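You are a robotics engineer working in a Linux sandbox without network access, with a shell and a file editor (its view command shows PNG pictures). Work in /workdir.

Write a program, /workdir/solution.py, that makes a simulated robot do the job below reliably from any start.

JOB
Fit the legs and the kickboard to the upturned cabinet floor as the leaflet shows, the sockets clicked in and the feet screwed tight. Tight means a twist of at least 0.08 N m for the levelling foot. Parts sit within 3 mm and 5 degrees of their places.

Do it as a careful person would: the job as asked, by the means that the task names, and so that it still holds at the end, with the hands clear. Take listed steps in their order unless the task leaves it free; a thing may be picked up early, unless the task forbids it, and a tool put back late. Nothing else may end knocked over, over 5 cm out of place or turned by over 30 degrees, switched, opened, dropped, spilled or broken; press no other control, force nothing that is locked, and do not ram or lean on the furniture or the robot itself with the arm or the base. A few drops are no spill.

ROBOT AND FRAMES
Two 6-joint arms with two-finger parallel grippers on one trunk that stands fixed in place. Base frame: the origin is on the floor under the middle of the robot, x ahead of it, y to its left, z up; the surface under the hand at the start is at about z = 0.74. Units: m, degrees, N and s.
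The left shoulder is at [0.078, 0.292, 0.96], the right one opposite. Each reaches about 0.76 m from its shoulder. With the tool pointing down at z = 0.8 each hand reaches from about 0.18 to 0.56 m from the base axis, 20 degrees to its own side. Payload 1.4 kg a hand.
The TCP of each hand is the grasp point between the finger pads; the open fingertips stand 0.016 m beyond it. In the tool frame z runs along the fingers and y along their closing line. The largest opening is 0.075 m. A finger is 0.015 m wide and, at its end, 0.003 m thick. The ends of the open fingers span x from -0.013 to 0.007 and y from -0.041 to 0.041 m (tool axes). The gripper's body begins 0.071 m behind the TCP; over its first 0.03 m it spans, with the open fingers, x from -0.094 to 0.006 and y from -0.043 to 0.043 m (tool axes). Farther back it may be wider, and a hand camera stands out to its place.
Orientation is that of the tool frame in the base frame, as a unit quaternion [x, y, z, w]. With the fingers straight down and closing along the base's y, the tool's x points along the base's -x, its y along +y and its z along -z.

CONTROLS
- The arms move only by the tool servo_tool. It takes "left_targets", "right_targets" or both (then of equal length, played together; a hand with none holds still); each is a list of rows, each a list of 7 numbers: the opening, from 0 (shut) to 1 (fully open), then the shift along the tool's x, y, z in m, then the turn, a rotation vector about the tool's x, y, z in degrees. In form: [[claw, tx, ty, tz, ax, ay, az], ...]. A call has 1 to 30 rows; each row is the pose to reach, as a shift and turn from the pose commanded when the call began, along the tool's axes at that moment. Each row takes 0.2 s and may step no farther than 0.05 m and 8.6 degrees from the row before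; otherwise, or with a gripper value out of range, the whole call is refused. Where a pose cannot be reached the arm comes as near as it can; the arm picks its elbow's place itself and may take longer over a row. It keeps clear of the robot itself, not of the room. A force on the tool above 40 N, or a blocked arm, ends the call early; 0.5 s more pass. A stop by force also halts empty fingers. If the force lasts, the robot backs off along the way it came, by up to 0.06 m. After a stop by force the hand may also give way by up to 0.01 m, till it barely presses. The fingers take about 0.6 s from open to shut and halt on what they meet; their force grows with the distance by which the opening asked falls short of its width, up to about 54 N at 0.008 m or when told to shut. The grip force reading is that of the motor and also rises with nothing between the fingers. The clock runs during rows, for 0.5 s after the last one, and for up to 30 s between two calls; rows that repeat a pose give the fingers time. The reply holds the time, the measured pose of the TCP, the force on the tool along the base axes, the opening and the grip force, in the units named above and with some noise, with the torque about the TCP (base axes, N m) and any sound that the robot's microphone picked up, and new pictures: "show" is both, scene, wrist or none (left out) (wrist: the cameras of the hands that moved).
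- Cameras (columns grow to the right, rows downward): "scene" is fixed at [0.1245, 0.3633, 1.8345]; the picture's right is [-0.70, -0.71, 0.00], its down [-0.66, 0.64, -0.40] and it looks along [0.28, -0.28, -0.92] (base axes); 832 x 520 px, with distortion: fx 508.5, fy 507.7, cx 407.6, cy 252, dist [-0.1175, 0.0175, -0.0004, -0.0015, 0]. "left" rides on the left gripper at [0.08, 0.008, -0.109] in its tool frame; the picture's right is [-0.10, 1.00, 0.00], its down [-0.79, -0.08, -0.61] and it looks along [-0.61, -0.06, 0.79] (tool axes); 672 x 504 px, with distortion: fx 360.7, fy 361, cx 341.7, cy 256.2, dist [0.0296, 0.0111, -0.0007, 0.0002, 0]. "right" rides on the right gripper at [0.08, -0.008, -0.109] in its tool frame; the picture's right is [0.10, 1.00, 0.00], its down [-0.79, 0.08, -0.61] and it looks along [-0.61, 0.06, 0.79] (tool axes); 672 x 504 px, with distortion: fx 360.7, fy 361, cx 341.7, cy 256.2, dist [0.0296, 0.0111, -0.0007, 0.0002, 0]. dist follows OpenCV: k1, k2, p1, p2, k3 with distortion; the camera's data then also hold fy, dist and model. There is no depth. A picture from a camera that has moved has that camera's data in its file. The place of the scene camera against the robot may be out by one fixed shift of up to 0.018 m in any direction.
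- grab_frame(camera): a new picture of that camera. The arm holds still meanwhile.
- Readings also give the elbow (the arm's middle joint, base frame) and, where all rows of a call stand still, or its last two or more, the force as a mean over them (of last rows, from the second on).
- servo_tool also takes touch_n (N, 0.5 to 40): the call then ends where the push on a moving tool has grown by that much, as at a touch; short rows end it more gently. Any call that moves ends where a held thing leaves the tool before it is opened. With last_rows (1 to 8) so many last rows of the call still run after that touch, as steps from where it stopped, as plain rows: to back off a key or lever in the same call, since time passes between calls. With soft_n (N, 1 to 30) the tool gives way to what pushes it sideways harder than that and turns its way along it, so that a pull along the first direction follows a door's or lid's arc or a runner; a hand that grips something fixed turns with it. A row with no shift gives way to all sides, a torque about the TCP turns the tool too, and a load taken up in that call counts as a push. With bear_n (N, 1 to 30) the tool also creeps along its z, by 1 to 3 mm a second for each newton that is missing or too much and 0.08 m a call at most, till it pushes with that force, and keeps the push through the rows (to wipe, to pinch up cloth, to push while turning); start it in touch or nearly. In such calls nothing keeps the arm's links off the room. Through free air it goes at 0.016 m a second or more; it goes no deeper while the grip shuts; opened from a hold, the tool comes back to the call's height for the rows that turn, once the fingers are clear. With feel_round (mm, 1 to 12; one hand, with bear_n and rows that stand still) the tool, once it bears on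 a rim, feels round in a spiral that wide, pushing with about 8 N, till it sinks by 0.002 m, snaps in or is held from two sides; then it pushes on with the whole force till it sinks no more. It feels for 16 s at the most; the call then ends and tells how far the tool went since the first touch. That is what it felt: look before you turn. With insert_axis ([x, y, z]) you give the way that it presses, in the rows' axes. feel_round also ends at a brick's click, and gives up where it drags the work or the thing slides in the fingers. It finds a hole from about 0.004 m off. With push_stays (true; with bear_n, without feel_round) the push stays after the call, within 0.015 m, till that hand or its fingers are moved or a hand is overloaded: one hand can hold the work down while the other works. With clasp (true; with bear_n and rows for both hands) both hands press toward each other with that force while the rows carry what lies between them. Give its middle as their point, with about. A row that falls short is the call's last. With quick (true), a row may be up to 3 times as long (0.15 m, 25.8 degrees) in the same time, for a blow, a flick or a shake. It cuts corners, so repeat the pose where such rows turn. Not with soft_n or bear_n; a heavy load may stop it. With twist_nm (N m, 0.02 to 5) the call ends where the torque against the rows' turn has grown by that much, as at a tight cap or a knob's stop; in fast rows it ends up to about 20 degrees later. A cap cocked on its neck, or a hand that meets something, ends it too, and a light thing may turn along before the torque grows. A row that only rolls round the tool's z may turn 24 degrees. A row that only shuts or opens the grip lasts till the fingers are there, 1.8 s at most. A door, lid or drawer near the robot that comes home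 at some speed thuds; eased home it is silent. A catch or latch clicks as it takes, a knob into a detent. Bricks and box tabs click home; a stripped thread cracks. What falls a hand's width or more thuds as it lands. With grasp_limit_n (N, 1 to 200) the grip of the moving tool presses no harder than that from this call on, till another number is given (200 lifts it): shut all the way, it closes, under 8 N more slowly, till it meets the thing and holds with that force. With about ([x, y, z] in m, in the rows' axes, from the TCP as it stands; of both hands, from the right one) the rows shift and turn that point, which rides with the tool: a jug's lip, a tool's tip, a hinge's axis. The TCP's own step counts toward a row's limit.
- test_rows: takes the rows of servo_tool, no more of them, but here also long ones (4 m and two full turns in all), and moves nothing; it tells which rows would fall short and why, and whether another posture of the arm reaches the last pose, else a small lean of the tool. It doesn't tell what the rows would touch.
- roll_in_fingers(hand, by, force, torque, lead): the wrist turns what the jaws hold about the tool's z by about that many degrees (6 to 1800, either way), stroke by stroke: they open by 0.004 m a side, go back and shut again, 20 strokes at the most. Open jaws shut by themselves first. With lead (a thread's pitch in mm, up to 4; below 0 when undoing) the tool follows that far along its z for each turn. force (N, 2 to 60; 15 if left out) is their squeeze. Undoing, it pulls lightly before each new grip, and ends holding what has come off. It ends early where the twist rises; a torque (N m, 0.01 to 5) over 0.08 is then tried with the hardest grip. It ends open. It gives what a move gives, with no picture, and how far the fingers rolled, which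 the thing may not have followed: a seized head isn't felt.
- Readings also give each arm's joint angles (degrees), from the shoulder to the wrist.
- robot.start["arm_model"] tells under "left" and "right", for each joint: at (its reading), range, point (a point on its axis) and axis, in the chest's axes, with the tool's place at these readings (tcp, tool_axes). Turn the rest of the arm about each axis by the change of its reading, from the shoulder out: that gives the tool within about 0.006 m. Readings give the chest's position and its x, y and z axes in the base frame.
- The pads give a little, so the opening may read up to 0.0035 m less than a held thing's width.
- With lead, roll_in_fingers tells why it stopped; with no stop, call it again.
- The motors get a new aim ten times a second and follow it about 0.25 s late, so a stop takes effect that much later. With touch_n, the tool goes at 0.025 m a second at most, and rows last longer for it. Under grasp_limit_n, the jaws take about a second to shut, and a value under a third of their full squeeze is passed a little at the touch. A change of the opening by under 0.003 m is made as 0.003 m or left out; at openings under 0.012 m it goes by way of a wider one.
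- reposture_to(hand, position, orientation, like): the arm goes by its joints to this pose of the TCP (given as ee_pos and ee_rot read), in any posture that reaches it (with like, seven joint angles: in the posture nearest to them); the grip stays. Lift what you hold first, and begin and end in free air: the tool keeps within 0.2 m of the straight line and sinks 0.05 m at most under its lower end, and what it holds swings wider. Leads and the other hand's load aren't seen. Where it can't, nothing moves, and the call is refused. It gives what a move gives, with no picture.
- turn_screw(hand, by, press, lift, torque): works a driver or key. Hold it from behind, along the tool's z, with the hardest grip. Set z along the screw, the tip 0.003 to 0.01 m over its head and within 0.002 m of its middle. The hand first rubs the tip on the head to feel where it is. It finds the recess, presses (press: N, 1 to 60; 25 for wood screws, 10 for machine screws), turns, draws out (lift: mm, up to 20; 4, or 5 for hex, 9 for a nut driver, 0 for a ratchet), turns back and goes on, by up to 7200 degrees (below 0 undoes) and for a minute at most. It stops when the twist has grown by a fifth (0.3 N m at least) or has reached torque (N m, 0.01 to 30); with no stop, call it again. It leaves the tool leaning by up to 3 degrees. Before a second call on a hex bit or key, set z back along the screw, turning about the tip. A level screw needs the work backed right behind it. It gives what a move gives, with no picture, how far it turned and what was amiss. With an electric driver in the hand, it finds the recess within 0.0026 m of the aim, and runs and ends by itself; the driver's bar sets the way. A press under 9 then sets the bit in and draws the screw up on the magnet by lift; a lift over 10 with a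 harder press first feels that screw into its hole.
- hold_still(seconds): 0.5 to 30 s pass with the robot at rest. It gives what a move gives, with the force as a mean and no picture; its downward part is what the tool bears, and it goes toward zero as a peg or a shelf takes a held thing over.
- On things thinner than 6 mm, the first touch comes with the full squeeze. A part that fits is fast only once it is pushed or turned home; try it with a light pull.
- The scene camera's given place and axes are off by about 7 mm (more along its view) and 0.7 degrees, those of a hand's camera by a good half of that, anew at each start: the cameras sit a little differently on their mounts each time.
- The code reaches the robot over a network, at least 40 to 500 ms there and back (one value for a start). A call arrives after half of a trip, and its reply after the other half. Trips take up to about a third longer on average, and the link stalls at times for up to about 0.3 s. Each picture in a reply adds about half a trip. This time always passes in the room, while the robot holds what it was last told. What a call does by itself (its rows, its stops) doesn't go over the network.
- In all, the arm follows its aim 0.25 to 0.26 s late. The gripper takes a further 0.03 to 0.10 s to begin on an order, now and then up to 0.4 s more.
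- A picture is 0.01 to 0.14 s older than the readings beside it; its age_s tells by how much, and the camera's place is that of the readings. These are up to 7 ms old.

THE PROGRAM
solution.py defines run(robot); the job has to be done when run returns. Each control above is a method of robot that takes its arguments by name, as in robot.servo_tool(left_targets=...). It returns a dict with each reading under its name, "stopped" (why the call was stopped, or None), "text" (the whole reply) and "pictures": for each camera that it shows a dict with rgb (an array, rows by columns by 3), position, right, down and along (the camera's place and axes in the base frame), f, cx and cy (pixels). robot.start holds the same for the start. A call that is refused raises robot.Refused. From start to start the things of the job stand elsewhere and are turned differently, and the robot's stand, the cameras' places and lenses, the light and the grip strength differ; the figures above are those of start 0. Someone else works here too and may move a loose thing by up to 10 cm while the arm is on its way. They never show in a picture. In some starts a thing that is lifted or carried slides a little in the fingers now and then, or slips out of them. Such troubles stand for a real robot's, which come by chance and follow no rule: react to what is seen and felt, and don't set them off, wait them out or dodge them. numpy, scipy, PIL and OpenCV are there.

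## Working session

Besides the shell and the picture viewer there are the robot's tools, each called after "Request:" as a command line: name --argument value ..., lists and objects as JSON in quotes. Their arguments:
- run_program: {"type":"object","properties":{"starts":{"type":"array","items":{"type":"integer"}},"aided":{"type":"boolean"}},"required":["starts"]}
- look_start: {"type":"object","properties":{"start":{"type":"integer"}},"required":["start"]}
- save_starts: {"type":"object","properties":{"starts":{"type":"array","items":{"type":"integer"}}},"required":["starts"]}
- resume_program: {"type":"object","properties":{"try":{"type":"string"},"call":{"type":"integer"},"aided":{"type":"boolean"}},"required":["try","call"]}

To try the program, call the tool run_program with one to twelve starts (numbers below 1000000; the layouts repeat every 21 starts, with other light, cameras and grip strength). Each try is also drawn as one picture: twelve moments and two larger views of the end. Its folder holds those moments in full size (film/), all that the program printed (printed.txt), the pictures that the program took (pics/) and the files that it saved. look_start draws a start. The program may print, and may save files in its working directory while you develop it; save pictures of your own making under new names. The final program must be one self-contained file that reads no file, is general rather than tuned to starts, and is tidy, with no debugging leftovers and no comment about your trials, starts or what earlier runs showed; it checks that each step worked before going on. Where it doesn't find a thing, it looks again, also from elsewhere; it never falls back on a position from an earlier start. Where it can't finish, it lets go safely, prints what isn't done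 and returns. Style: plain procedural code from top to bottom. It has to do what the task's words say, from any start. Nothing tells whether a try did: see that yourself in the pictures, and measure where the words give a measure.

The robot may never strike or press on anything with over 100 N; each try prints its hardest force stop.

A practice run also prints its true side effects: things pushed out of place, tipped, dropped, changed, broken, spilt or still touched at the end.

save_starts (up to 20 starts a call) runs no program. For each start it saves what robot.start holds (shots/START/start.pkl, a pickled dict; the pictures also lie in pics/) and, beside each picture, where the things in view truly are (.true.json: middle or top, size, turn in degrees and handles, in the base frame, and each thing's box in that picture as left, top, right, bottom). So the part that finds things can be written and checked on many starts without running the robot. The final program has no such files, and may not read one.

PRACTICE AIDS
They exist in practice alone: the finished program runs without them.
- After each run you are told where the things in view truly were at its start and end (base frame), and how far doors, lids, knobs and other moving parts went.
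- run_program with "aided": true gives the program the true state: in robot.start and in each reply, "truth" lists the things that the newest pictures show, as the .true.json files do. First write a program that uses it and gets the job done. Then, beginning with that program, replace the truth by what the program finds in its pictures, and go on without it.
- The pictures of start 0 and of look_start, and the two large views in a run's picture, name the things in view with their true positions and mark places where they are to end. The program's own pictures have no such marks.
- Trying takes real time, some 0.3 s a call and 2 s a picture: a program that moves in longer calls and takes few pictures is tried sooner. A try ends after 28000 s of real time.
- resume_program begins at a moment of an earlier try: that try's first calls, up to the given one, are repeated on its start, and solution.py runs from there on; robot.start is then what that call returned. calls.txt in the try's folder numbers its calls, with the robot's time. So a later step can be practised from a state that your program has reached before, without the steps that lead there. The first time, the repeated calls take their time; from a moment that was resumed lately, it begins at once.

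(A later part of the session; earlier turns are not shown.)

```bash
cd /workdir; cat src/p00_head.py src/p10_shapes.py src/p20_vision.py
```

```text
"""Fit sockets, legs, clips, feet and kickboard to the upturned cabinet floor.

The hand cameras measure everything against edge models of the parts. The floor's holes and
edges also calibrate the arms, whose readings are some millimetres and degrees off.
"""
from itertools import combinations, permutations, product

import cv2
import numpy as np
from scipy import ndimage
from scipy.optimize import least_squares
from scipy.spatial import ConvexHull
from scipy.spatial.distance import cdist
from scipy.spatial.transform import Rotation

MM = 0.001
DEG = np.pi / 180
TABLE = 0.74
HANDS = ("left", "right")
SIDE = {"left": 1.0, "right": -1.0}
UP = np.array([0.0, 0.0, 1.0])


# ---------------------------------------------------------------- frames

def rot_about(axis, angle):
    """Turns about a base axis, one for each angle."""
    turn = np.zeros(np.shape(angle) + (3, 3))
    a, b = (axis + 1) % 3, (axis + 2) % 3
    turn[..., axis, axis] = 1
    turn[..., a, a] = turn[..., b, b] = np.cos(angle)
    turn[..., b, a] = np.sin(angle)
    turn[..., a, b] = -turn[..., b, a]
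    return turn


def rot_x(angle):
    return rot_about(0, angle)


def rot_y(angle):
    return rot_about(1, angle)


def rot_z(angle):
    return rot_about(2, angle)


def frame(turn=np.eye(3), place=(0, 0, 0)):
    pose = np.zeros(np.broadcast_shapes(turn.shape[:-2], np.shape(place)[:-1]) + (4, 4))
    pose[..., :3, :3], pose[..., :3, 3], pose[..., 3, 3] = turn, place, 1
    return pose


def inverse(pose):
    back = np.swapaxes(pose[..., :3, :3], -1, -2)
    return frame(back, -(back @ pose[..., :3, 3:])[..., 0])


def apply(pose, points):
    """Points carried by one pose, or the same points by each of many poses."""
    points = np.asarray(points, float)
    place = pose[..., None, :3, 3] if points.ndim > 1 else pose[..., :3, 3]
    return points @ np.swapaxes(pose[..., :3, :3], -1, -2) + place


def shifted(pose, by):
    return frame(pose[..., :3, :3], pose[..., :3, 3] + by)


def turn_of(vector):
    return cv2.Rodrigues(np.asarray(vector, float))[0]


def vector_of(turn):
    return Rotation.from_matrix(turn).as_rotvec()


def moved(pose, step):
    """The pose shifted and turned about its own origin, along the base axes."""
    return frame(turn_of(step[3:]) @ pose[:3, :3], pose[:3, 3] + step[:3])


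def step_between(old, new):
    turn = new[..., :3, :3] @ np.swapaxes(old[..., :3, :3], -1, -2)
    return np.concatenate([new[..., :3, 3] - old[..., :3, 3], vector_of(turn)], -1)


def yaw_of(pose):
    return np.arctan2(pose[1, 0] - pose[0, 1], pose[0, 0] + pose[1, 1])


def tilt_of(pose):
    return np.arccos(np.clip(pose[2, 2], -1, 1))


def wrap(angle, period=2 * np.pi):
    return (angle + period / 2) % period - period / 2


def unit(vector):
    return vector / (np.linalg.norm(vector, axis=-1, keepdims=True) + 1e-12)


def spread(millimetres, degrees):
    """Standard deviations of a pose step."""
    return np.r_[np.ones(3) * millimetres * MM, np.ones(3) * degrees * DEG]


# ---------------------------------------------------------------- shapes (in mm, z up from the base)

TOP, BLACK, GREY, WHITE, GREEN, WOOD, VOID, HOLE, HAND, RIM = range(10)


def solid(points, material, traced=True, sparse=1.0):
    """A convex piece with its faces and edges."""
    points = np.asarray(points, float) * MM
    hull = ConvexHull(points)
    edges, between = [], []
    for face, (corners, neighbours) in enumerate(zip(hull.simplices, hull.neighbors)):
        for k, other in enumerate(neighbours):
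            if face < other and hull.equations[face, :3] @ hull.equations[other, :3] < 1 - 1e-9:
                edges.append(points[np.delete(corners, k)])
                between.append((face, other))
    middle = points.mean(0)
    return {"points": points[hull.vertices], "faces": hull.equations, "edges": np.array(edges),
            "between": np.array(between), "planes": np.unique(hull.equations.round(8), axis=0),
            "middle": middle, "radius": np.linalg.norm(points - middle, axis=1).max(),
            "material": material, "traced": traced, "sparse": sparse}


def circle(radius, sides=32, x=0.0, y=0.0):
    angles = np.arange(sides) * 2 * np.pi / sides
    return np.c_[x + radius * np.cos(angles), y + radius * np.sin(angles)]


def rounded(half, radius, steps):
    """A square with rounded corners; with two steps they are cut off."""
    angles = np.linspace(0, np.pi / 2, steps)
    corner = half - radius + radius * np.c_[np.cos(angles), np.sin(angles)]
    return np.vstack([corner * (sx, sy) for sx in (-1, 1) for sy in (-1, 1)])


def layers(*pairs):
    return np.vstack([np.c_[shape, np.full(len(shape), z)] for shape, z in pairs])


def prism(shape, low, high):
    return layers((shape, low), (shape, high))


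def box(xs, ys, zs):
    return [(x, y, z) for x in xs for y in ys for z in zs]


def socket_shape(peg=4.7, low=10.0, plate=5.7, corner=7.0, boss=23.0, bevel=1.0, tip=1.0):
    pieces = [solid(layers((rounded(29 - bevel, corner - bevel, 5), low),
                           (rounded(29, corner, 5), low + bevel),
                           (rounded(29, corner, 5), low + plate - bevel),
                           (rounded(29 - bevel, corner - bevel, 5), low + plate)), BLACK),
              solid(layers((circle(boss), low + plate - 1), (circle(boss), 38 - bevel),
                           (circle(boss - bevel), 38)), BLACK)]
    for x, y in PEGS:
        pieces.append(solid(layers((circle(peg - tip, 12, x, y), 0), (circle(peg, 12, x, y), 1.5),
                                   (circle(peg, 12, x, y), low + 1)), BLACK))
    return pieces


def leg_shape(half=13.0, cut=4.0, spigot=22.0, bore=11.3, sunk=1.3, bevel=0.4, tip=0.5, wide=16.0):
    return [solid(layers((rounded(half - tip, cut, 2), 0), (rounded(half, cut, 2), tip),
                         (rounded(half, cut, 2), spigot + 1)), BLACK),
            solid(layers((circle(wide), spigot), (circle(wide), 95 - bevel),
                         (circle(wide - bevel), 95)), BLACK),
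            solid(prism(circle(bore), 94.95 - sunk, 95 - sunk), VOID)]


def foot_shape(stem=10.0, neck=30.0, collar=17.0, knob=48.3, rim=26.7, bevel=1.5, tip=2.0):
    return [solid(layers((circle(stem - tip, 24), 0), (circle(stem, 24), tip),
                         (circle(stem, 24), neck + 1)), BLACK),
            solid(prism(circle(collar), neck, knob + 1), BLACK),
            solid(layers((circle(rim - bevel), knob), (circle(rim), knob + bevel),
                         (circle(rim), 64 - bevel), (circle(rim - bevel), 64)), BLACK)]


def clip_shape(inner=16.7, outer=21.0, gap=34.7, neck=3.8, head=10.7, back=35.1, end=38.1, cut=2.2,
               drop=2.6, tall=15.3):
    angles = (np.linspace(gap, 360 - gap, 19) - 90) * DEG
    ways = np.c_[np.cos(angles), np.sin(angles)]
    pieces = [solid(prism(np.vstack([ways[i:i + 2] * inner, ways[i:i + 2] * outer]), 0, tall), GREY)
              for i in range(18)]
    return pieces + [solid(box((-neck, neck), (inner + 1, back + 1), (0, tall)), GREY),
                     solid(box((-head, head), (back, end), (2.4, tall - drop))
                           + box((2.4 - head, head - 2.4), (back, end), [0])
                           + box((cut - head, head - cut), (back, end), [tall]), GREY)]


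def floor_shape():
    return [solid(box((-170, 170), (-120, 120), (-0.05, 0)), WHITE, sparse=2.0),
            solid(box((-169.9, 169.9), (-119.9, 119.9), (-16, -0.05)), RIM, traced=False),
            solid(prism(np.array([(-11.5, 72), (11.5, 72), (0, 89.5)]), 0, 0.05), HOLE)]


def board_shape(inner=5.3, outer=15.45, wall=3.6, lip=2.9, low=22.0, high=53.9, thick=8.1, proud=16.6,
                cut=2.4, rise=4.0):
    pieces = [solid(box((-170, 170), (-thick, thick), (0, 115)), GREEN, sparse=2.0)]
    for x, side in product((-115, 115), (-1, 1)):
        far, faces = x + side * outer, (-proud, lip - proud)
        pieces += [solid(box((far - side * wall, far), (lip - proud, -thick), (low, high)), BLACK),
                   solid(box((x + side * inner, far), faces, (low + rise, high))
                         + box((x + side * (inner + cut), far), faces, [low]), BLACK)]
    return pieces


def stand_shape(near=45.0, far=68.0, slot=10.0, wide=29.0, high=30.0, base=6.0):
    return [solid(box((-far, far), (-wide, wide), (0, base)), WOOD)] + [
        solid(box((a * near, a * far), (b * slot, b * wide), (base, high)), WOOD)
        for a, b in product((-1, 1), (-1, 1))]


def finger_shape(side):
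    sections = [[(x, side * y, z) for x in (6.5, far) for y in (0, thick)]
                for z, far, thick in ((16, -4, 2), (0, -18, 5), (-28, -42, 15), (-44, -56, 20),
                                      (-58, -70, 23), (-72, -94, 23))]
    return [solid(a + b, HAND, traced=False) for a, b in zip(sections, sections[1:])]


PEGS = [(x, y) for x in (-20, 20) for y in (-20, 20)]
SHAPES = {
    "socket": socket_shape(), "leg": leg_shape(), "foot": foot_shape(), "clip": clip_shape(),
    "floor": floor_shape(), "board": board_shape(), "stand": stand_shape(),
    "holes": [solid(prism(circle(4.7, 16, x, y), 0, 0.05), HOLE, sparse=0.7) for x, y in PEGS],
    "finger+": finger_shape(1), "finger-": finger_shape(-1),
    "palm": [solid(box((-94, 7), (-60, 60), (-100, -62)), HAND, traced=False)],
}


def hand_things(tool, opening):
    return [{"kind": "finger+", "pose": tool @ frame(place=(0, opening / 2, 0))},
            {"kind": "finger-", "pose": tool @ frame(place=(0, -opening / 2, 0))},
            {"kind": "palm", "pose": tool}]


# ---------------------------------------------------------------- edge fitting

# Nominal colours, as parts of the floor's white; a pair of them gives the channel of an edge.
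COLOURS = np.array([[0.78, 0.67, 0.48], [0.18, 0.18, 0.19], [0.5, 0.52, 0.55], [1.0, 1.0, 1.0],
                    [0.52, 0.64, 0.54], [0.85, 0.62, 0.42], [0.03, 0.03, 0.03], [0.3, 0.26, 0.2],
                    [0.2, 0.2, 0.2], [0.6, 0.5, 0.35]])


def edge_channels():
    """Per pair (inside, outside) the mix of colours that rises outward, or zeros."""
    table = np.zeros((len(COLOURS), len(COLOURS), 3))
    for a, b in ((BLACK, TOP), (BLACK, WHITE), (BLACK, GREEN), (BLACK, WOOD), (BLACK, GREY),
                 (BLACK, RIM), (GREY, WHITE), (GREEN, WHITE), (VOID, BLACK), (HOLE, WHITE),
                 (HOLE, WOOD), (TOP, WHITE), (RIM, WHITE), (WOOD, WHITE), (HAND, WHITE),
                 (HAND, TOP), (HAND, GREEN), (HAND, WOOD), (HAND, RIM)):
        table[a, b] = unit(COLOURS[b] - COLOURS[a])
    for a in (GREY, GREEN):
        for b in (TOP, WOOD, RIM):
            table[a, b] = (1.6, 0.0, -1.5) if a == GREY else (2.0, -1.7, 0.0)
    table[GREY, GREEN] = (-1.0, 2.0, -1.0)
    return table - table.transpose(1, 0, 2)


CHANNELS = edge_channels()


def make_view(picture, pose, white):
    return {"rgb": picture["rgb"].astype(np.float32) / np.float32(white), "pose": pose,
            "f": np.array([picture["f"], picture.get("fy", picture["f"])]),
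            "centre": np.array([picture["cx"], picture["cy"]]),
            "dist": np.array(picture.get("dist", np.zeros(5)), float), "own": []}


def to_pixels(view, xy):
    k1, k2, p1, p2, k3 = view["dist"]
    x, y = xy[..., 0], xy[..., 1]
    r = np.minimum(x * x + y * y, 2.0)
    gain = 1 + r * (k1 + r * (k2 + r * k3))
    bent = np.stack([x * gain + 2 * p1 * x * y + p2 * (r + 2 * x * x),
                     y * gain + 2 * p2 * x * y + p1 * (r + 2 * y * y)], -1)
    return bent * view["f"] + view["centre"]


def project(view, points):
    local = apply(inverse(view["pose"]), points)
    return to_pixels(view, local[..., :2] / np.maximum(local[..., 2:], 1e-3))


def to_rays(view, pixels):
    lens = np.array([[view["f"][0], 0, view["centre"][0]], [0, view["f"][1], view["centre"][1]],
                     [0, 0, 1]])
    xy = cv2.undistortPoints(np.array(pixels, float).reshape(-1, 1, 2), lens, view["dist"])[:, 0]
    return np.c_[xy, np.ones(len(xy))] @ view["pose"][:3, :3].T


def on_level(view, pixels, height):
    rays = to_rays(view, pixels)
    eye = view["pose"][:3, 3]
    return eye + rays * (height - eye[2]) / np.minimum(rays[:, 2:], -1e-3)


def inside_picture(view, pixels, margin):
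    rows, columns = view["rgb"].shape[:2]
    return ((pixels > margin) & (pixels < np.array([columns, rows]) - 1 - margin)).all(-1)


def cast(view, things, xy):
    """Material, depth and index of the thing that each ray meets first."""
    rays = np.c_[xy, np.ones(len(xy))]
    depth = np.full(len(rays), np.inf)
    material = np.full(len(rays), TOP)
    owner = np.full(len(rays), -1)
    ways = unit(rays)
    for index, thing in enumerate(things):
        pose = inverse(view["pose"]) @ thing["pose"]
        for piece in SHAPES[thing["kind"]]:
            middle = apply(pose, piece["middle"])
            along = ways @ middle
            near = np.nonzero((middle @ middle - along ** 2 < piece["radius"] ** 2)
                              & (along > -piece["radius"]))[0]
            if not len(near):
                continue
            normals = piece["planes"][:, :3] @ pose[:3, :3].T
            slope = rays[near] @ normals.T
            slope[np.abs(slope) < 1e-12] = 1e-12
            reach = (normals @ pose[:3, 3] - piece["planes"][:, 3]) / slope
            enter = np.where(slope < 0, reach, -np.inf).max(1)
            leave = np.where(slope > 0, reach, np.inf).min(1)
            enter -= 0.004 * (piece["material"] == VOID) * (enter < leave)
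            hit = (enter < leave) & (enter > 0) & (enter < depth[near])
            depth[near[hit]], material[near[hit]] = enter[hit], piece["material"]
            owner[near[hit]] = index
    return material, depth, owner


def outline(view, things, spacing):
    """Points on the outlines of the things' pieces (camera frame), and outward normals."""
    points, normals = [np.zeros((0, 3))], [np.zeros((0, 2))]
    for thing in things:
        pose = inverse(view["pose"]) @ thing["pose"]
        eye = inverse(pose)[:3, 3]
        for piece in SHAPES[thing["kind"]]:
            if not piece["traced"]:
                continue
            facing = piece["faces"][:, :3] @ eye + piece["faces"][:, 3] > 0
            rim = facing[piece["between"][:, 0]] != facing[piece["between"][:, 1]]
            ends = apply(pose, piece["edges"][rim])
            ends = ends[ends[:, :, 2].max(1) > 0.03]
            if not len(ends):
                continue
            length = np.linalg.norm(ends[:, 1] - ends[:, 0], axis=1)
            total = np.r_[0, np.cumsum(length)]
            middle = apply(pose, piece["middle"])
            gap = spacing * np.linalg.norm(middle) / view["f"][0] * piece["sparse"]
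            marks = np.arange(gap / 2, total[-1], gap)
            which = np.searchsorted(total, marks) - 1
            way = ends[which, 1] - ends[which, 0]
            spot = ends[which, 0] + way * ((marks - total[which]) / length[which])[:, None]
            plane = np.cross(spot, way)
            plane *= -np.sign(plane @ middle)[:, None]
            ahead = spot[:, 2] > 0.03
            points.append(spot[ahead])
            normals.append(unit(plane[ahead, :2]))
    return np.vstack(points), np.vstack(normals)


def visible_edges(view, things, others, reach, spacing=3.0):
    """Outline points that show a colour step: base frame place, normal and channel of each."""
    points, normals = outline(view, things, spacing)
    xy = points[:, :2] / points[:, 2:]
    keep = (np.abs(xy) < 1.3).all(1) & inside_picture(view, to_pixels(view, xy), reach + 3)
    points, normals, xy = points[keep], normals[keep], xy[keep]
    scene = things + others + view["own"]
    offsets = np.array([-1.0, 1.5, 3.0, -3.0 - reach, 3.0 + reach]) / view["f"][0]
    probes = (xy[None] + offsets[:, None, None] * normals[None]).reshape(-1, 2)
    material, depth, owner = (a.reshape(5, -1) for a in cast(view, scene, probes))
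    channel = CHANNELS[material[0], material[1]]
    keep = (owner[0] >= 0) & (owner[0] < len(things)) & channel.any(1)
    keep &= (material[1] == material[2]) & (depth[0] > points[:, 2] - 0.02)
    keep &= (depth[1] > points[:, 2] - 0.004) | (owner[1] == owner[0])
    keep &= ~((material == HAND) & (material[0] != HAND)).any(0)
    return apply(view["pose"], points[keep]), normals[keep], channel[keep]


def find_steps(view, points, normals, channel, reach):
    """How far along its normal each edge lies in the picture (pixels), and its strength."""
    ticks = np.arange(-reach - 3, reach + 3.01, 0.5)
    across = normals[:, ::-1] * (1, -1)
    line = project(view, points)[:, None] + ticks[None, :, None] * normals[:, None]
    profile = 0
    for side in (-1.0, 0.0, 1.0):
        spots = (line + side * across[:, None]).astype(np.float32)
        profile = profile + cv2.remap(view["rgb"], spots[..., 0], spots[..., 1], cv2.INTER_LINEAR,
                                      borderMode=cv2.BORDER_REPLICATE) / 3
    slope = ndimage.gaussian_filter1d((profile * channel[:, None]).sum(2), 1.6, order=1) * 2
    peak = (slope[:, 6:-6] >= slope[:, 5:-7]) & (slope[:, 6:-6] > slope[:, 7:-5])
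    score = slope[:, 6:-6] * peak * np.exp(-0.5 * (ticks[6:-6] / reach) ** 2)
    best = score.argmax(1) + 6
    rows = np.arange(len(best))
    before, at, after = slope[rows, best - 1], slope[rows, best], slope[rows, best + 1]
    fine = np.clip((after - before) / np.maximum(2 * (2 * at - before - after), 1e-9), -1, 1)
    return ticks[best] + 0.5 * fine, np.where(score.max(1) > 0, at, 0.0)


def edge_rows(view, points, normals, origin):
    """Pixels along each normal per shift and turn of the points about the origin."""
    local = apply(inverse(view["pose"]), points)
    xy = local[:, :2] / local[:, 2:]
    pull = np.c_[normals, -(normals * xy).sum(1)] * view["f"][0] / local[:, 2:]
    pull = pull @ view["pose"][:3, :3].T
    return np.c_[pull, np.cross(points - origin, pull)]


def fit_edges(views, things, others, slack, reaches=(10, 5, 3, 2), centre=None, spacing=3.0):
    """Move the things as one until their outlines lie on the pictures' edges.

    slack gives the deviations allowed from centre (left out: the first thing's pose). The result
    holds the first thing's pose, the information on it, and the share of edges that agree.
    """
    pose = things[0]["pose"]
    centre = pose if centre is None else centre
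    prior = np.diag(1 / np.asarray(slack) ** 2)
    result = {"pose": pose, "info": np.zeros((6, 6)), "share": 0.0, "count": 0}
    for reach in reaches:
        change = pose @ inverse(things[0]["pose"])
        placed = [{"kind": t["kind"], "pose": change @ t["pose"]} for t in things]
        terms = []
        for view in views:
            points, normals, channel = visible_edges(view, placed, others, reach, spacing)
            if len(points):
                miss, strength = find_steps(view, points, normals, channel, reach)
                terms.append(np.c_[edge_rows(view, points, normals, pose[:3, 3]), miss,
                                   np.clip(strength / 0.012 - 0.3, 0, 1)])
        if sum(map(len, terms)) < 8:
            return dict(result, share=0.0, count=0)
        terms = np.vstack(terms)
        rows, miss, clear = terms[:, :6], terms[:, 6], terms[:, 7]
        back, step = step_between(pose, centre), np.zeros(6)
        for width in np.geomspace(reach, max(0.12 * reach, 0.35), 6):
            weight = clear / (1 + ((miss - rows @ step) / width) ** 2) ** 2
            info = (rows.T * weight) @ rows / max(0.7, 0.15 * reach) ** 2
            pull = rows.T @ (weight * miss) / max(0.7, 0.15 * reach) ** 2
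            step = np.linalg.solve(info + prior, pull + prior @ back)
        pose = moved(pose, step)
        agree = (np.abs(miss - rows @ step) < 0.9) & (clear > 0.3)
        result = {"pose": pose, "info": info, "share": agree.mean(), "count": int(agree.sum())}
    return result
```

```bash
cd /workdir; cat src/p30_arm.py src/p40_moving.py src/p45_clearance.py
```

```text
# ---------------------------------------------------------------- arm geometry

SHOULDER = {hand: np.array([0.06, 0.3 * SIDE[hand], 0.9599]) for hand in HANDS}
LOWEST = np.array([-100, -50, 24, -84, 6, -114]) * DEG
HIGHEST = np.array([125, 114, 168, 84, 174, 114]) * DEG
MIDWAY = np.array([20, 30, 90, 40, 90, 0]) * DEG
DOWN = np.diag([-1.0, 1.0, -1.0])
# Carries poses as an arm reads them to where they are; the robot doesn't stand quite level.
STANCE = {hand: np.eye(4) for hand in HANDS}


def chain(hand, q):
    """Tool pose, joint places and joint axes; q may hold many postures."""
    side, q = SIDE[hand], np.asarray(q)
    base = STANCE[hand][:3, :3] @ rot_z(-side * q[..., 0])
    upper = base @ rot_y(q[..., 1])
    fore = upper @ rot_y(q[..., 2] - np.pi / 2)
    wrist = fore @ rot_y(q[..., 3])
    swung = wrist @ rot_z(side * (q[..., 4] - np.pi / 2))
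    rolled = swung @ rot_x(-side * q[..., 5])
    links = [0 * base[..., 0], 0.02 * base[..., 0], 0.264 * upper[..., 2],
             fore @ (0.245, 0, 0.06), 0.074 * wrist[..., 0], 0 * base[..., 0]]
    places = apply(STANCE[hand], SHOULDER[hand]) + np.cumsum(np.stack(links, -2), -2)
    axes = np.stack([-side * base[..., 2], base[..., 1], base[..., 1], base[..., 1],
                     side * wrist[..., 2], -side * swung[..., 0]], -2)
    tool = frame(rolled @ rot_y(np.pi / 2), places[..., 5, :] + rolled @ (0.1663, 0, -0.044))
    return tool, places, axes


def tool_at(hand, q):
    return chain(hand, q)[0]


def jacobian(hand, q, point=None):
    tool, places, axes = chain(hand, q)
    return np.vstack([np.cross(axes, (tool[:3, 3] if point is None else point) - places).T, axes.T])


def joints_for(hand, tool):
    """The posture for each tool pose; the elbow comes out straight where it is too far."""
    tool = inverse(STANCE[hand]) @ tool
    side, turn = SIDE[hand], tool[..., :3, :3]
    centre = tool[..., :3, 3] - turn @ (0.044, 0, 0.1663) - SHOULDER[hand]
    bearing = np.arctan2(centre[..., 1], centre[..., 0])
    local = rot_z(-bearing) @ turn
    dip = wrap(np.arctan2(-local[..., 2, 2], local[..., 0, 2]) - np.pi / 2) + np.pi / 2
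    swing = np.arcsin(np.clip(local[..., 1, 2], -1, 1))
    rest = rot_z(-swing) @ rot_y(-dip) @ local
    roll = np.arctan2(rest[..., 2, 1], rest[..., 1, 1])
    out = np.hypot(centre[..., 0], centre[..., 1]) - 0.02 - 0.074 * np.cos(dip)
    up = centre[..., 2] + 0.074 * np.sin(dip)
    upper, fore = 0.264, np.hypot(0.245, 0.06)
    bend = np.arccos(np.clip((out ** 2 + up ** 2 - upper ** 2 - fore ** 2) / (2 * upper * fore),
                             -1, 1))
    lift = np.arctan2(out, up) - np.arctan2(fore * np.sin(bend), upper + fore * np.cos(bend))
    elbow = bend + np.arctan2(0.06, 0.245)
    return np.stack([-side * bearing, lift, elbow, dip - lift - elbow + np.pi / 2,
                     np.pi / 2 + side * swing, -side * roll], -1)


def leeway(q):
    """The angle that is left to the nearest joint limit."""
    return np.minimum(q - LOWEST, HIGHEST - q).min(-1)


def hand_turn(yaw, pitch, lean=0.0):
    """Fingers down, pitched away from the camera's side, then turned about the vertical."""
    return rot_z(yaw) @ rot_y(-np.asarray(pitch)) @ rot_x(lean) @ DOWN


def weight_torques(hand, q):
    tool, places, axes = chain(hand, q)
    middles = (places[..., 1:4, :] + places[..., 2:5, :]) / 2
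    masses = [(1.47, middles[..., 0, :], 2), (0.98, middles[..., 1, :], 3),
              (0.47, middles[..., 2, :], 4), (1.0, places[..., 5, :] + 0.07 * tool[..., :3, 2], 6)]
    return sum((np.cross(point[..., None, :] - places, -9.8 * mass * UP) * axes).sum(-1)
               * (np.arange(6) < carriers) for mass, point, carriers in masses)


# An arm's errors: joint offsets, the camera's seat, sag per N m, joint gains, and its stance.
ERRORS = np.r_[np.zeros(12), np.array([0, 0.02, 0.12, 0.4, 0.15, 0]) * DEG, np.zeros(11)]
ERROR_SPREAD = np.r_[np.full(6, 1.6 * DEG), spread(3, 0.6),
                     np.array([0.01, 0.03, 0.1, 0.3, 0.5, 0.01]) * DEG, np.full(6, 0.003),
                     0.002, 0.002, 0.004, 0.6 * DEG, 0.9 * DEG]
PLAY = np.array([0.15, 0.02, 0.0, 0.09, 0.13, 0.07]) * DEG


def joint_error(hand, q, way, errors):
    """True minus read joint angles; way tells to which side each motor pulls."""
    return (errors[:6] + errors[12:18] * weight_torques(hand, q) + errors[18:24] * (q - MIDWAY)
            - PLAY * way)


def stance_of(hand, errors):
    return moved(frame(place=SHOULDER[hand]), np.r_[errors[24:], 0]) @ frame(place=-SHOULDER[hand])


# ---------------------------------------------------------------- moving

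WORLD = {}
ARMS = {}
STIFFNESS = np.array([80.0, 80.0, 80.0, 12.0, 10.0, 10.0])
FRICTION = np.array([0.42, 1.35, 1.05, 1.05, 0.95, 0.68]) * DEG
RUN_UP = np.array([1.0, 1.8, 1.5, -3.0, 1.6, 1.3]) * DEG
WIDEST = 0.075


def picture_pose(picture):
    turn = Rotation.from_matrix(np.c_[picture["right"], picture["down"], picture["along"]])
    return frame(turn.as_matrix(), picture["position"])


def read_joints(hand, reply):
    """The joint readings, sharpened by the finer reading of the tool's pose."""
    q = np.array(reply[hand + "_joint angles"])[[0, 1, 3, 4, 5, 6]] * DEG
    read = STANCE[hand] @ frame(Rotation.from_quat(reply[hand + "_ee_rot"]).as_matrix(),
                                reply[hand + "_ee_pos"])
    scale = spread(0.1, 0.08)
    rows = np.vstack([jacobian(hand, q) / scale[:, None], np.eye(6) / (0.04 * DEG)])
    misses = np.r_[step_between(tool_at(hand, q), read) / scale, np.zeros(6)]
    return q + np.linalg.lstsq(rows, misses, rcond=None)[0]


def begin(robot):
    WORLD.update(robot=robot, reply=robot.start, things=[], sightings=[], sounds="", floor=None,
                 views=[], scene=np.eye(4), random=np.random.default_rng(0),
                 white={camera: np.full(3, 180.0) for camera in HANDS + ("scene",)})
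    for hand in HANDS:
        STANCE[hand] = np.eye(4)
        q = read_joints(hand, robot.start)
        ARMS[hand] = {
            "q": q, "aim": q, "way": np.zeros(6), "claw": 1.0, "held": None, "opening": WIDEST,
            "errors": ERRORS.copy(), "drag": np.c_[np.zeros(6), FRICTION],
            "doubt": np.tile(np.diag([0.7, 0.2]) ** 2, (6, 1, 1)),
            "seat": inverse(tool_at(hand, q)) @ picture_pose(robot.start["pictures"][hand])}


def note(reply):
    """Take over the readings of a reply."""
    WORLD["reply"] = reply
    WORLD["sounds"] += str(reply.get("heard") or "")
    for hand, arm in ARMS.items():
        arm["q"] = read_joints(hand, reply)
        arm["opening"] = reply[hand + "_opening"]
        lag = arm["aim"] - arm["q"] - arm["drag"][:, 0]
        arm["way"] = np.tanh(3 * lag / FRICTION)
    return reply


def posture(hand):
    """The true joint angles."""
    arm = ARMS[hand]
    return arm["q"] + joint_error(hand, arm["q"], arm["way"], arm["errors"])


def tool_now(hand):
    return tool_at(hand, posture(hand))


def as_read(hand, q, way=0.0):
    errors = ARMS[hand]["errors"]
    return q - joint_error(hand, q - errors[:6], way, errors)


def rows_through(hand, aims, pace):
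    """The aims with as many more between them as the pace needs."""
    rows, last = [], ARMS[hand]["aim"]
    for aim in aims:
        ends = tool_at(hand, np.linspace(last, aim, 5))
        steps = np.array([step_between(a, b) for a, b in zip(ends, ends[1:])])
        size = 4 * max(np.linalg.norm(steps[:, :3], axis=1).max() / 0.042,
                       np.linalg.norm(steps[:, 3:], axis=1).max() / (7.5 * DEG))
        rows += list(np.linspace(last, aim, max(1, int(np.ceil(size / pace))) + 1)[1:])
        last = aim
    return rows


def send(hand, aims, claw=None, **options):
    """Play joint aims, one a row. After a stop the robot aims at where the arm stands."""
    arm = ARMS[hand]
    arm["claw"] = arm["claw"] if claw is None else float(np.clip(claw, 0, 1))
    aims = np.clip(aims, LOWEST - [3, 3, 6, 3, 3, 3] * np.array(DEG), HIGHEST + 3 * DEG)
    turned = np.abs(aims - arm["aim"]).sum(1).max()
    parts = np.array_split(aims, int(np.ceil(len(aims) / (30 if turned < 100 * DEG else 13))))
    for part in parts:
        steps = inverse(tool_at(hand, arm["aim"])) @ tool_at(hand, part)
        rows = np.c_[np.full(len(part), arm["claw"]), steps[:, :3, 3],
                     vector_of(steps[:, :3, :3]) / DEG]
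        extra = {k: v for k, v in options.items() if k != "show" or part is parts[-1]}
        reply = WORLD["robot"].servo_tool(**{hand + "_targets": rows.tolist()}, **extra)
        arm["aim"] = part[-1]
        if reply["stopped"]:
            arm["aim"] = read_joints(hand, reply)
            loosen(hand, 1.0)
            return note(reply)
        note(reply)
        if any(key.startswith(hand + " hand out of reach") for key in reply):
            return dict(take_aim(hand), stopped="out of reach", pictures={})
    return reply


def loosen(hand, degrees):
    """Allow for a change of what lies between the aims and the joints."""
    ARMS[hand]["doubt"][:, 0, 0] += degrees ** 2


def learn_drag(hand, before, way):
    """Update each joint's sag and friction from how far it trails its aim."""
    arm = ARMS[hand]
    went = (arm["q"] - before) / DEG
    for j in range(6):
        doubt = arm["doubt"][j] + np.diag([1.0, 0.3]) * min(0.004 + 0.004 * abs(went[j]), 0.08)
        side = np.sign(went[j]) if abs(went[j]) > 0.08 else way[j]
        row = np.array([1.0, side])
        miss = arm["aim"][j] - arm["q"][j] - row @ arm["drag"][j]
        if side != 0 and (abs(went[j]) > 0.08 or miss * side > 0):
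            gain = doubt @ row / (row @ doubt @ row + 0.2 ** 2)
            arm["drag"][j] += gain * miss
            doubt = doubt - np.outer(gain, row @ doubt)
        arm["drag"][j, 1] = np.clip(arm["drag"][j, 1], 0.5 * FRICTION[j], 1.6 * FRICTION[j])
        arm["doubt"][j] = doubt


def follow(hand, postures, pace=1.0, claw=None, load=0.0, free=True, rest=1, **options):
    """Move through true postures, leading each joint by its friction.

    load holds joint torques to add, for each posture or for all. Only free moves teach the drag.
    """
    arm = ARMS[hand]
    before, last, way, aims = arm["q"], posture(hand), np.zeros(6), []
    postures = np.atleast_2d(postures)
    for q, torque in zip(postures, np.broadcast_to(load, postures.shape)):
        moves = np.abs(q - last) > 0.1 * DEG
        way = np.where(moves, np.sign(q - last), way)
        side = np.where(way != 0, way, arm["way"])
        lead = arm["drag"][:, 0] + arm["drag"][:, 1] * (side + way) / 2 + torque / STIFFNESS
        if not aims and np.abs(q - last).max() > 2 * DEG and free:
            aims.append(before + lead)
        aims.append(as_read(hand, q, side) + lead)
        last = np.where(moves, q, last)
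    rows = rows_through(hand, aims[:1], 1.0) if len(aims) > len(postures) else []
    start, arm["aim"] = arm["aim"], rows[-1] if rows else arm["aim"]
    rows += rows_through(hand, aims[bool(rows):], pace)
    arm["aim"] = start
    reply = send(hand, np.array(rows + rows[-1:] * rest), claw, **options)
    if free and not reply["stopped"]:
        learn_drag(hand, before, way)
    return reply


def straight(hand, start, goal, step=0.015):
    """Postures along the straight way between two tool poses, without the first."""
    change = step_between(start, goal)
    count = int(max(np.linalg.norm(change[:3]) / step, np.linalg.norm(change[3:]) / (6 * DEG))) + 1
    return joints_for(hand, np.array([moved(start, change * (i + 1) / count)
                                      for i in range(count)]))


def glide(hand, goal, pace=0.5, **options):
    return follow(hand, straight(hand, tool_now(hand), goal), pace, **options)


def run_in(hand, q, joints=1.0, **options):
    """Come down to a posture with a run-up for the joints; from rest they would jump."""
    start = q - joints * RUN_UP
    unhindered(hand, follow(hand, [start], 0.3))
    return unhindered(hand, follow(hand, np.linspace(start, q, 6)[1:], rest=2, **options))


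def trim(hand, point, miss, **options):
    """Make up for a level miss of a point by the wrist alone, which stops more exactly."""
    q = posture(hand)
    q[3:5] -= np.linalg.solve(jacobian(hand, q, point)[:2, 3:5], miss[:2])
    return run_in(hand, q, np.array([0, 0, 0, 0.6, 1, 0]), **options)


def set_claw(hand, opening, rows=4, **options):
    return send(hand, np.array([ARMS[hand]["aim"]] * rows), opening / WIDEST, **options)


def take_aim(hand, q=None):
    """Give the arm a known aim again, after a call that has shifted it by itself."""
    arm = ARMS[hand]
    aim = arm["q"] + arm["drag"][:, 0] if q is None else q
    tool = inverse(STANCE[hand]) @ tool_at(hand, aim)
    reply = WORLD["robot"].reposture_to(hand=hand, position=tool[:3, 3].tolist(),
                                        orientation=Rotation.from_matrix(tool[:3, :3]).as_quat()
                                        .tolist())
    arm["aim"] = aim
    return note(reply)


# ---------------------------------------------------------------- keeping clear

# What each thing takes up, in mm: middle, half sizes, and whether it is round about z.
BULK = {
    "socket": [((0, 0, 8), (29, 29, 8), False), ((0, 0, 27), (23, 23, 11), True)],
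    "leg": [((0, 0, 47.5), (16, 16, 47.5), True)],
    "foot": [((0, 0, 15), (10, 10, 15), True), ((0, 0, 39), (17, 17, 9), True),
             ((0, 0, 56), (27, 27, 8), True)],
    "clip": [((0, 0, 8), (21, 21, 8), True), ((0, 29, 8), (10, 10, 8), False)],
    "floor": [((0, 0, -8), (170, 120, 8), False)],
    "board": [((0, 0, 57.5), (170, 8, 57.5), False), ((-115, -12, 38), (15, 5, 16), False),
              ((115, -12, 38), (15, 5, 16), False)],
    "stand": [((0, 0, 15), (69, 30, 15), False)],
    "block": [((0, 0, 21), (78, 78, 21), False)],
    "leaflet": [((0, -15, 150), (215, 15, 155), False)],
    "trunk": [((40, 0, 800), (146, 456, 58), False), ((-20, 0, 1300), (75, 75, 500), True)],
    "shoulders": [((60, y, 900), (72, 72, 120), True) for y in (-300, 300)],
}
TRUNK = {"kind": "trunk", "pose": np.eye(4)}


def finger_balls():
    balls = []
    for z, far, radius in ((14, -10, 2), (7, -13, 2), (0, -18, 2.5), (-8, -25, 3.5), (-17, -33, 5),
                           (-28, -42, 7), (-42, -55, 10), (-58, -85, 11)):
        for x in np.linspace(7 - radius, far + radius, int(-far / (6 + radius)) + 2):
            balls.append((x, radius, z, radius))
    return np.array(balls) * MM


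FINGER_BALLS = finger_balls()
BODY_BALLS = MM * np.array(
    [(x, y, -82, 14) for x in (-80, -56, -32, -8) for y in (-32, -11, 11, 32)]
    + [(-44, 0, -120, 34), (-44, 0, -160, 38), (15, 0, -125, 8), (35, 0, -122, 8),
       (55, 0, -119, 8), (85, -6, -114, 18), (85, 6, -114, 18)])


def skin(kind):
    """Points on a thing's surface."""
    points = []
    for middle, half, round_ in BULK[kind]:
        if round_:
            points.append(middle + prism(circle(half[0], 12), -half[2], half[2]))
            points.append(middle + layers((circle(half[0], 12), 0)))
        else:
            points.append(np.add(middle, box(*(np.linspace(-h, h, int(h / 12) + 2) for h in half))))
    return np.vstack(points) * MM


SKINS = {kind: skin(kind) for kind in ("socket", "leg", "foot", "clip", "board")}


def distance_to(thing, points):
    local = apply(inverse(thing["pose"]), points)
    nearest = np.inf
    for middle, half, round_ in BULK[thing["kind"]]:
        out = np.abs(local - np.array(middle) * MM)
        if round_:
            out[..., 0], out[..., 1] = np.hypot(out[..., 0], out[..., 1]), -1.0
        out -= np.array(half) * MM
        gap = np.linalg.norm(np.maximum(out, 0), axis=-1) + np.minimum(out.max(-1), 0)
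        nearest = np.minimum(nearest, gap)
    return nearest


def hand_balls(opening):
    finger = FINGER_BALLS + (0, opening / 2, 0, 0)
    return np.vstack([finger, finger * (1, -1, 1, 1), BODY_BALLS])


def arm_balls(hand, q):
    """Middles and radii of balls that cover the arm's links."""
    places = chain(hand, q)[1]
    spots = [(1, 0.5, 0.045), (1, 1.0, 0.06), (2, 0.25, 0.05), (2, 0.5, 0.04), (2, 0.75, 0.04),
             (2, 1.0, 0.045), (3, 0.6, 0.05)]
    middles = [places[..., j, :] * (1 - part) + places[..., j + 1, :] * part for j, part, _ in spots]
    return np.stack(middles, -2), np.array([radius for _, _, radius in spots])


def gaps(middles, radii, things, table=True):
    """The least distance of each row of balls from the things."""
    gap = (middles[..., 2] - radii).min(-1) - TABLE if table else np.ones(middles.shape[:-2])
    low, high = middles.min(-2), middles.max(-2)
    for thing in things:
        size = max(np.linalg.norm(m) + np.linalg.norm(h) for m, h, _ in BULK[thing["kind"]]) * MM
        place = thing["pose"][:3, 3]
        near = np.linalg.norm(np.clip(place, low, high) - place, axis=-1) < size + 0.06
        if near.any():
            gap[near] = np.minimum(gap[near], (distance_to(thing, middles[near]) - radii).min(-1))
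    return gap


def obstacles(*but):
    held = [arm["held"]["thing"] for arm in ARMS.values() if arm["held"]]
    return [t for t in WORLD["things"] if not any(t is other for other in list(but) + held)]


def other_hand(hand):
    return HANDS[hand == "left"]


def hand_gaps(tools, opening, things):
    balls = hand_balls(opening)
    return gaps(apply(tools, balls[:, :3]), balls[:, 3], things)


def own_room(hand, postures, opening):
    """How clear the arm is of the robot itself, which judges that by its readings."""
    postures = as_read(hand, postures)
    own, sizes = arm_balls(hand, postures)
    balls = hand_balls(opening)
    middles = apply(tool_at(hand, postures), balls[:, :3])
    body = [{"kind": kind, "pose": STANCE[hand]} for kind in ("trunk", "shoulders")]
    gap = np.minimum(gaps(middles, balls[:, 3], body, False), gaps(own, sizes, body[:1], False))
    upper = np.linalg.norm(middles - own[:, :1], axis=-1) - balls[:, 3] - 0.055
    return np.minimum(gap, upper.min(-1))


def load_balls(hand, opening):
    """Balls that cover the hand and what it holds."""
    balls, held = hand_balls(opening), ARMS[hand]["held"]
    if held:
        points = apply(held["grip"], SKINS[held["thing"]["kind"]])
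        balls = np.vstack([balls, np.c_[points, np.zeros(len(points))]])
    return balls


def room(hand, postures, things=None):
    """For each posture, how clear the arm and its load are of the things and the robot."""
    postures, opening = np.atleast_2d(postures), ARMS[hand]["opening"]
    balls = load_balls(hand, opening)
    own, sizes = arm_balls(hand, postures)
    middles = np.concatenate([apply(tool_at(hand, postures), balls[:, :3]), own], -2)
    radii = np.r_[balls[:, 3], sizes]
    gap = gaps(middles, radii, (obstacles() if things is None else things) + [TRUNK])
    other = other_hand(hand)
    links, sizes = arm_balls(other, posture(other))
    coarse = MM * np.array([(-10, 0, -10, 50), (-44, 0, -75, 75), (-44, 0, -150, 45),
                            (30, 0, -120, 20), (80, 0, -114, 25)])
    theirs = np.vstack([np.c_[links, sizes],
                        np.c_[apply(tool_now(other), coarse[:, :3]), coarse[:, 3]]])
    for *middle, radius in theirs:
        apart = np.linalg.norm(middles - middle, axis=-1) - radii - radius
        gap = np.minimum(gap, apart.min(-1) - 0.01)
    return np.minimum(gap, own_room(hand, postures, opening))


def way_room(hand, postures, margin):
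    """The least room along joint moves; near its ends the way needs no more than they have."""
    path = np.vstack([np.linspace(a, b, int(np.abs(a - b).max() / (2.5 * DEG)) + 2)
                      for a, b in zip(postures, postures[1:])])
    gap = room(hand, path)
    places = tool_at(hand, path)[:, :3, 3]
    need = np.full(len(path), margin)
    for end in (0, -1):
        apart = np.linalg.norm(places - places[end], axis=1) + 0.1 * np.abs(path - path[end]).max(1)
        need = np.minimum(need, gap[end] - 0.004 + 0.25 * apart)
    return (gap - need).min()


def lifted(hand, q, height):
    """The posture that has the hand and its load above that height, tipped as little as it can."""
    tool, _, axes = chain(hand, q)
    balls = load_balls(hand, ARMS[hand]["opening"])
    outward = np.cross(axes[1], UP)
    for tip, back in sorted(product(range(0, 50, 4), range(0, 30, 2)), key=lambda c: c[0] + 3 * c[1]):
        pose = moved(tool, np.r_[-0.01 * back * outward, -tip * DEG * axes[1]])
        rise = height - (apply(pose, balls[:, :3])[:, 2] - balls[:, 3]).min()
        if rise <= 0 and not tip and not back:
            return q
        higher = joints_for(hand, shifted(pose, max(rise, 0) * UP))
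        if leeway(higher) > min(leeway(q), 0):
            return higher
    return q


def ways_to(hand, goal):
    """Ways worth trying: over all that may stand on the table, unless the goal is near."""
    start = posture(hand)
    if np.abs(goal - start).max() < 12 * DEG:
        yield [start, goal]
    for height in (0.865, 0.9, 0.93, 0.97, 1.02):
        first, last = lifted(hand, start, height), lifted(hand, goal, height)
        yield [start, first, last, goal]
        yield [start, first, lifted(hand, (first + last) / 2, height), last, goal]
    for _ in range(60):
        height = WORLD["random"].uniform(0.87, 1.02)
        ends = [lifted(hand, q, height) for q in (start, goal)]
        between = np.clip(np.array(ends) + WORLD["random"].normal(0, 18 * DEG, (2, 6)), LOWEST, HIGHEST)
        yield [start, ends[0], *between, ends[1], goal]


def plan_way(hand, goal, margin=0.03):
    """Postures that lead to the goal, raised as far as the things on the way need it."""
    best, most = None, -0.5 * margin
    for way in ways_to(hand, goal):
        spare = way_room(hand, way, margin)
        if spare > most:
            best, most = [b for a, b in zip(way, way[1:]) if np.abs(a - b).max() > 0] or [goal], spare
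        if spare >= 0:
            break
    return best


def unhindered(hand, reply):
    if reply["stopped"]:
        raise RuntimeError("the %s arm was stopped: %s" % (hand, reply["stopped"]))
    return reply


def travel(hand, goal, pace=1.0, **options):
    """Go to a posture by a clear way."""
    way = plan_way(hand, goal)
    if way is None:
        raise RuntimeError("the %s arm has no clear way" % hand)
    reply = follow(hand, way, pace, **options)
    return unhindered(hand, reply)


def park(hand):
    goal = np.array([-35, -25, 75, 60, 90, 0]) * DEG
    if np.abs(posture(hand) - goal).max() > 6 * DEG:
        travel(hand, goal)
```

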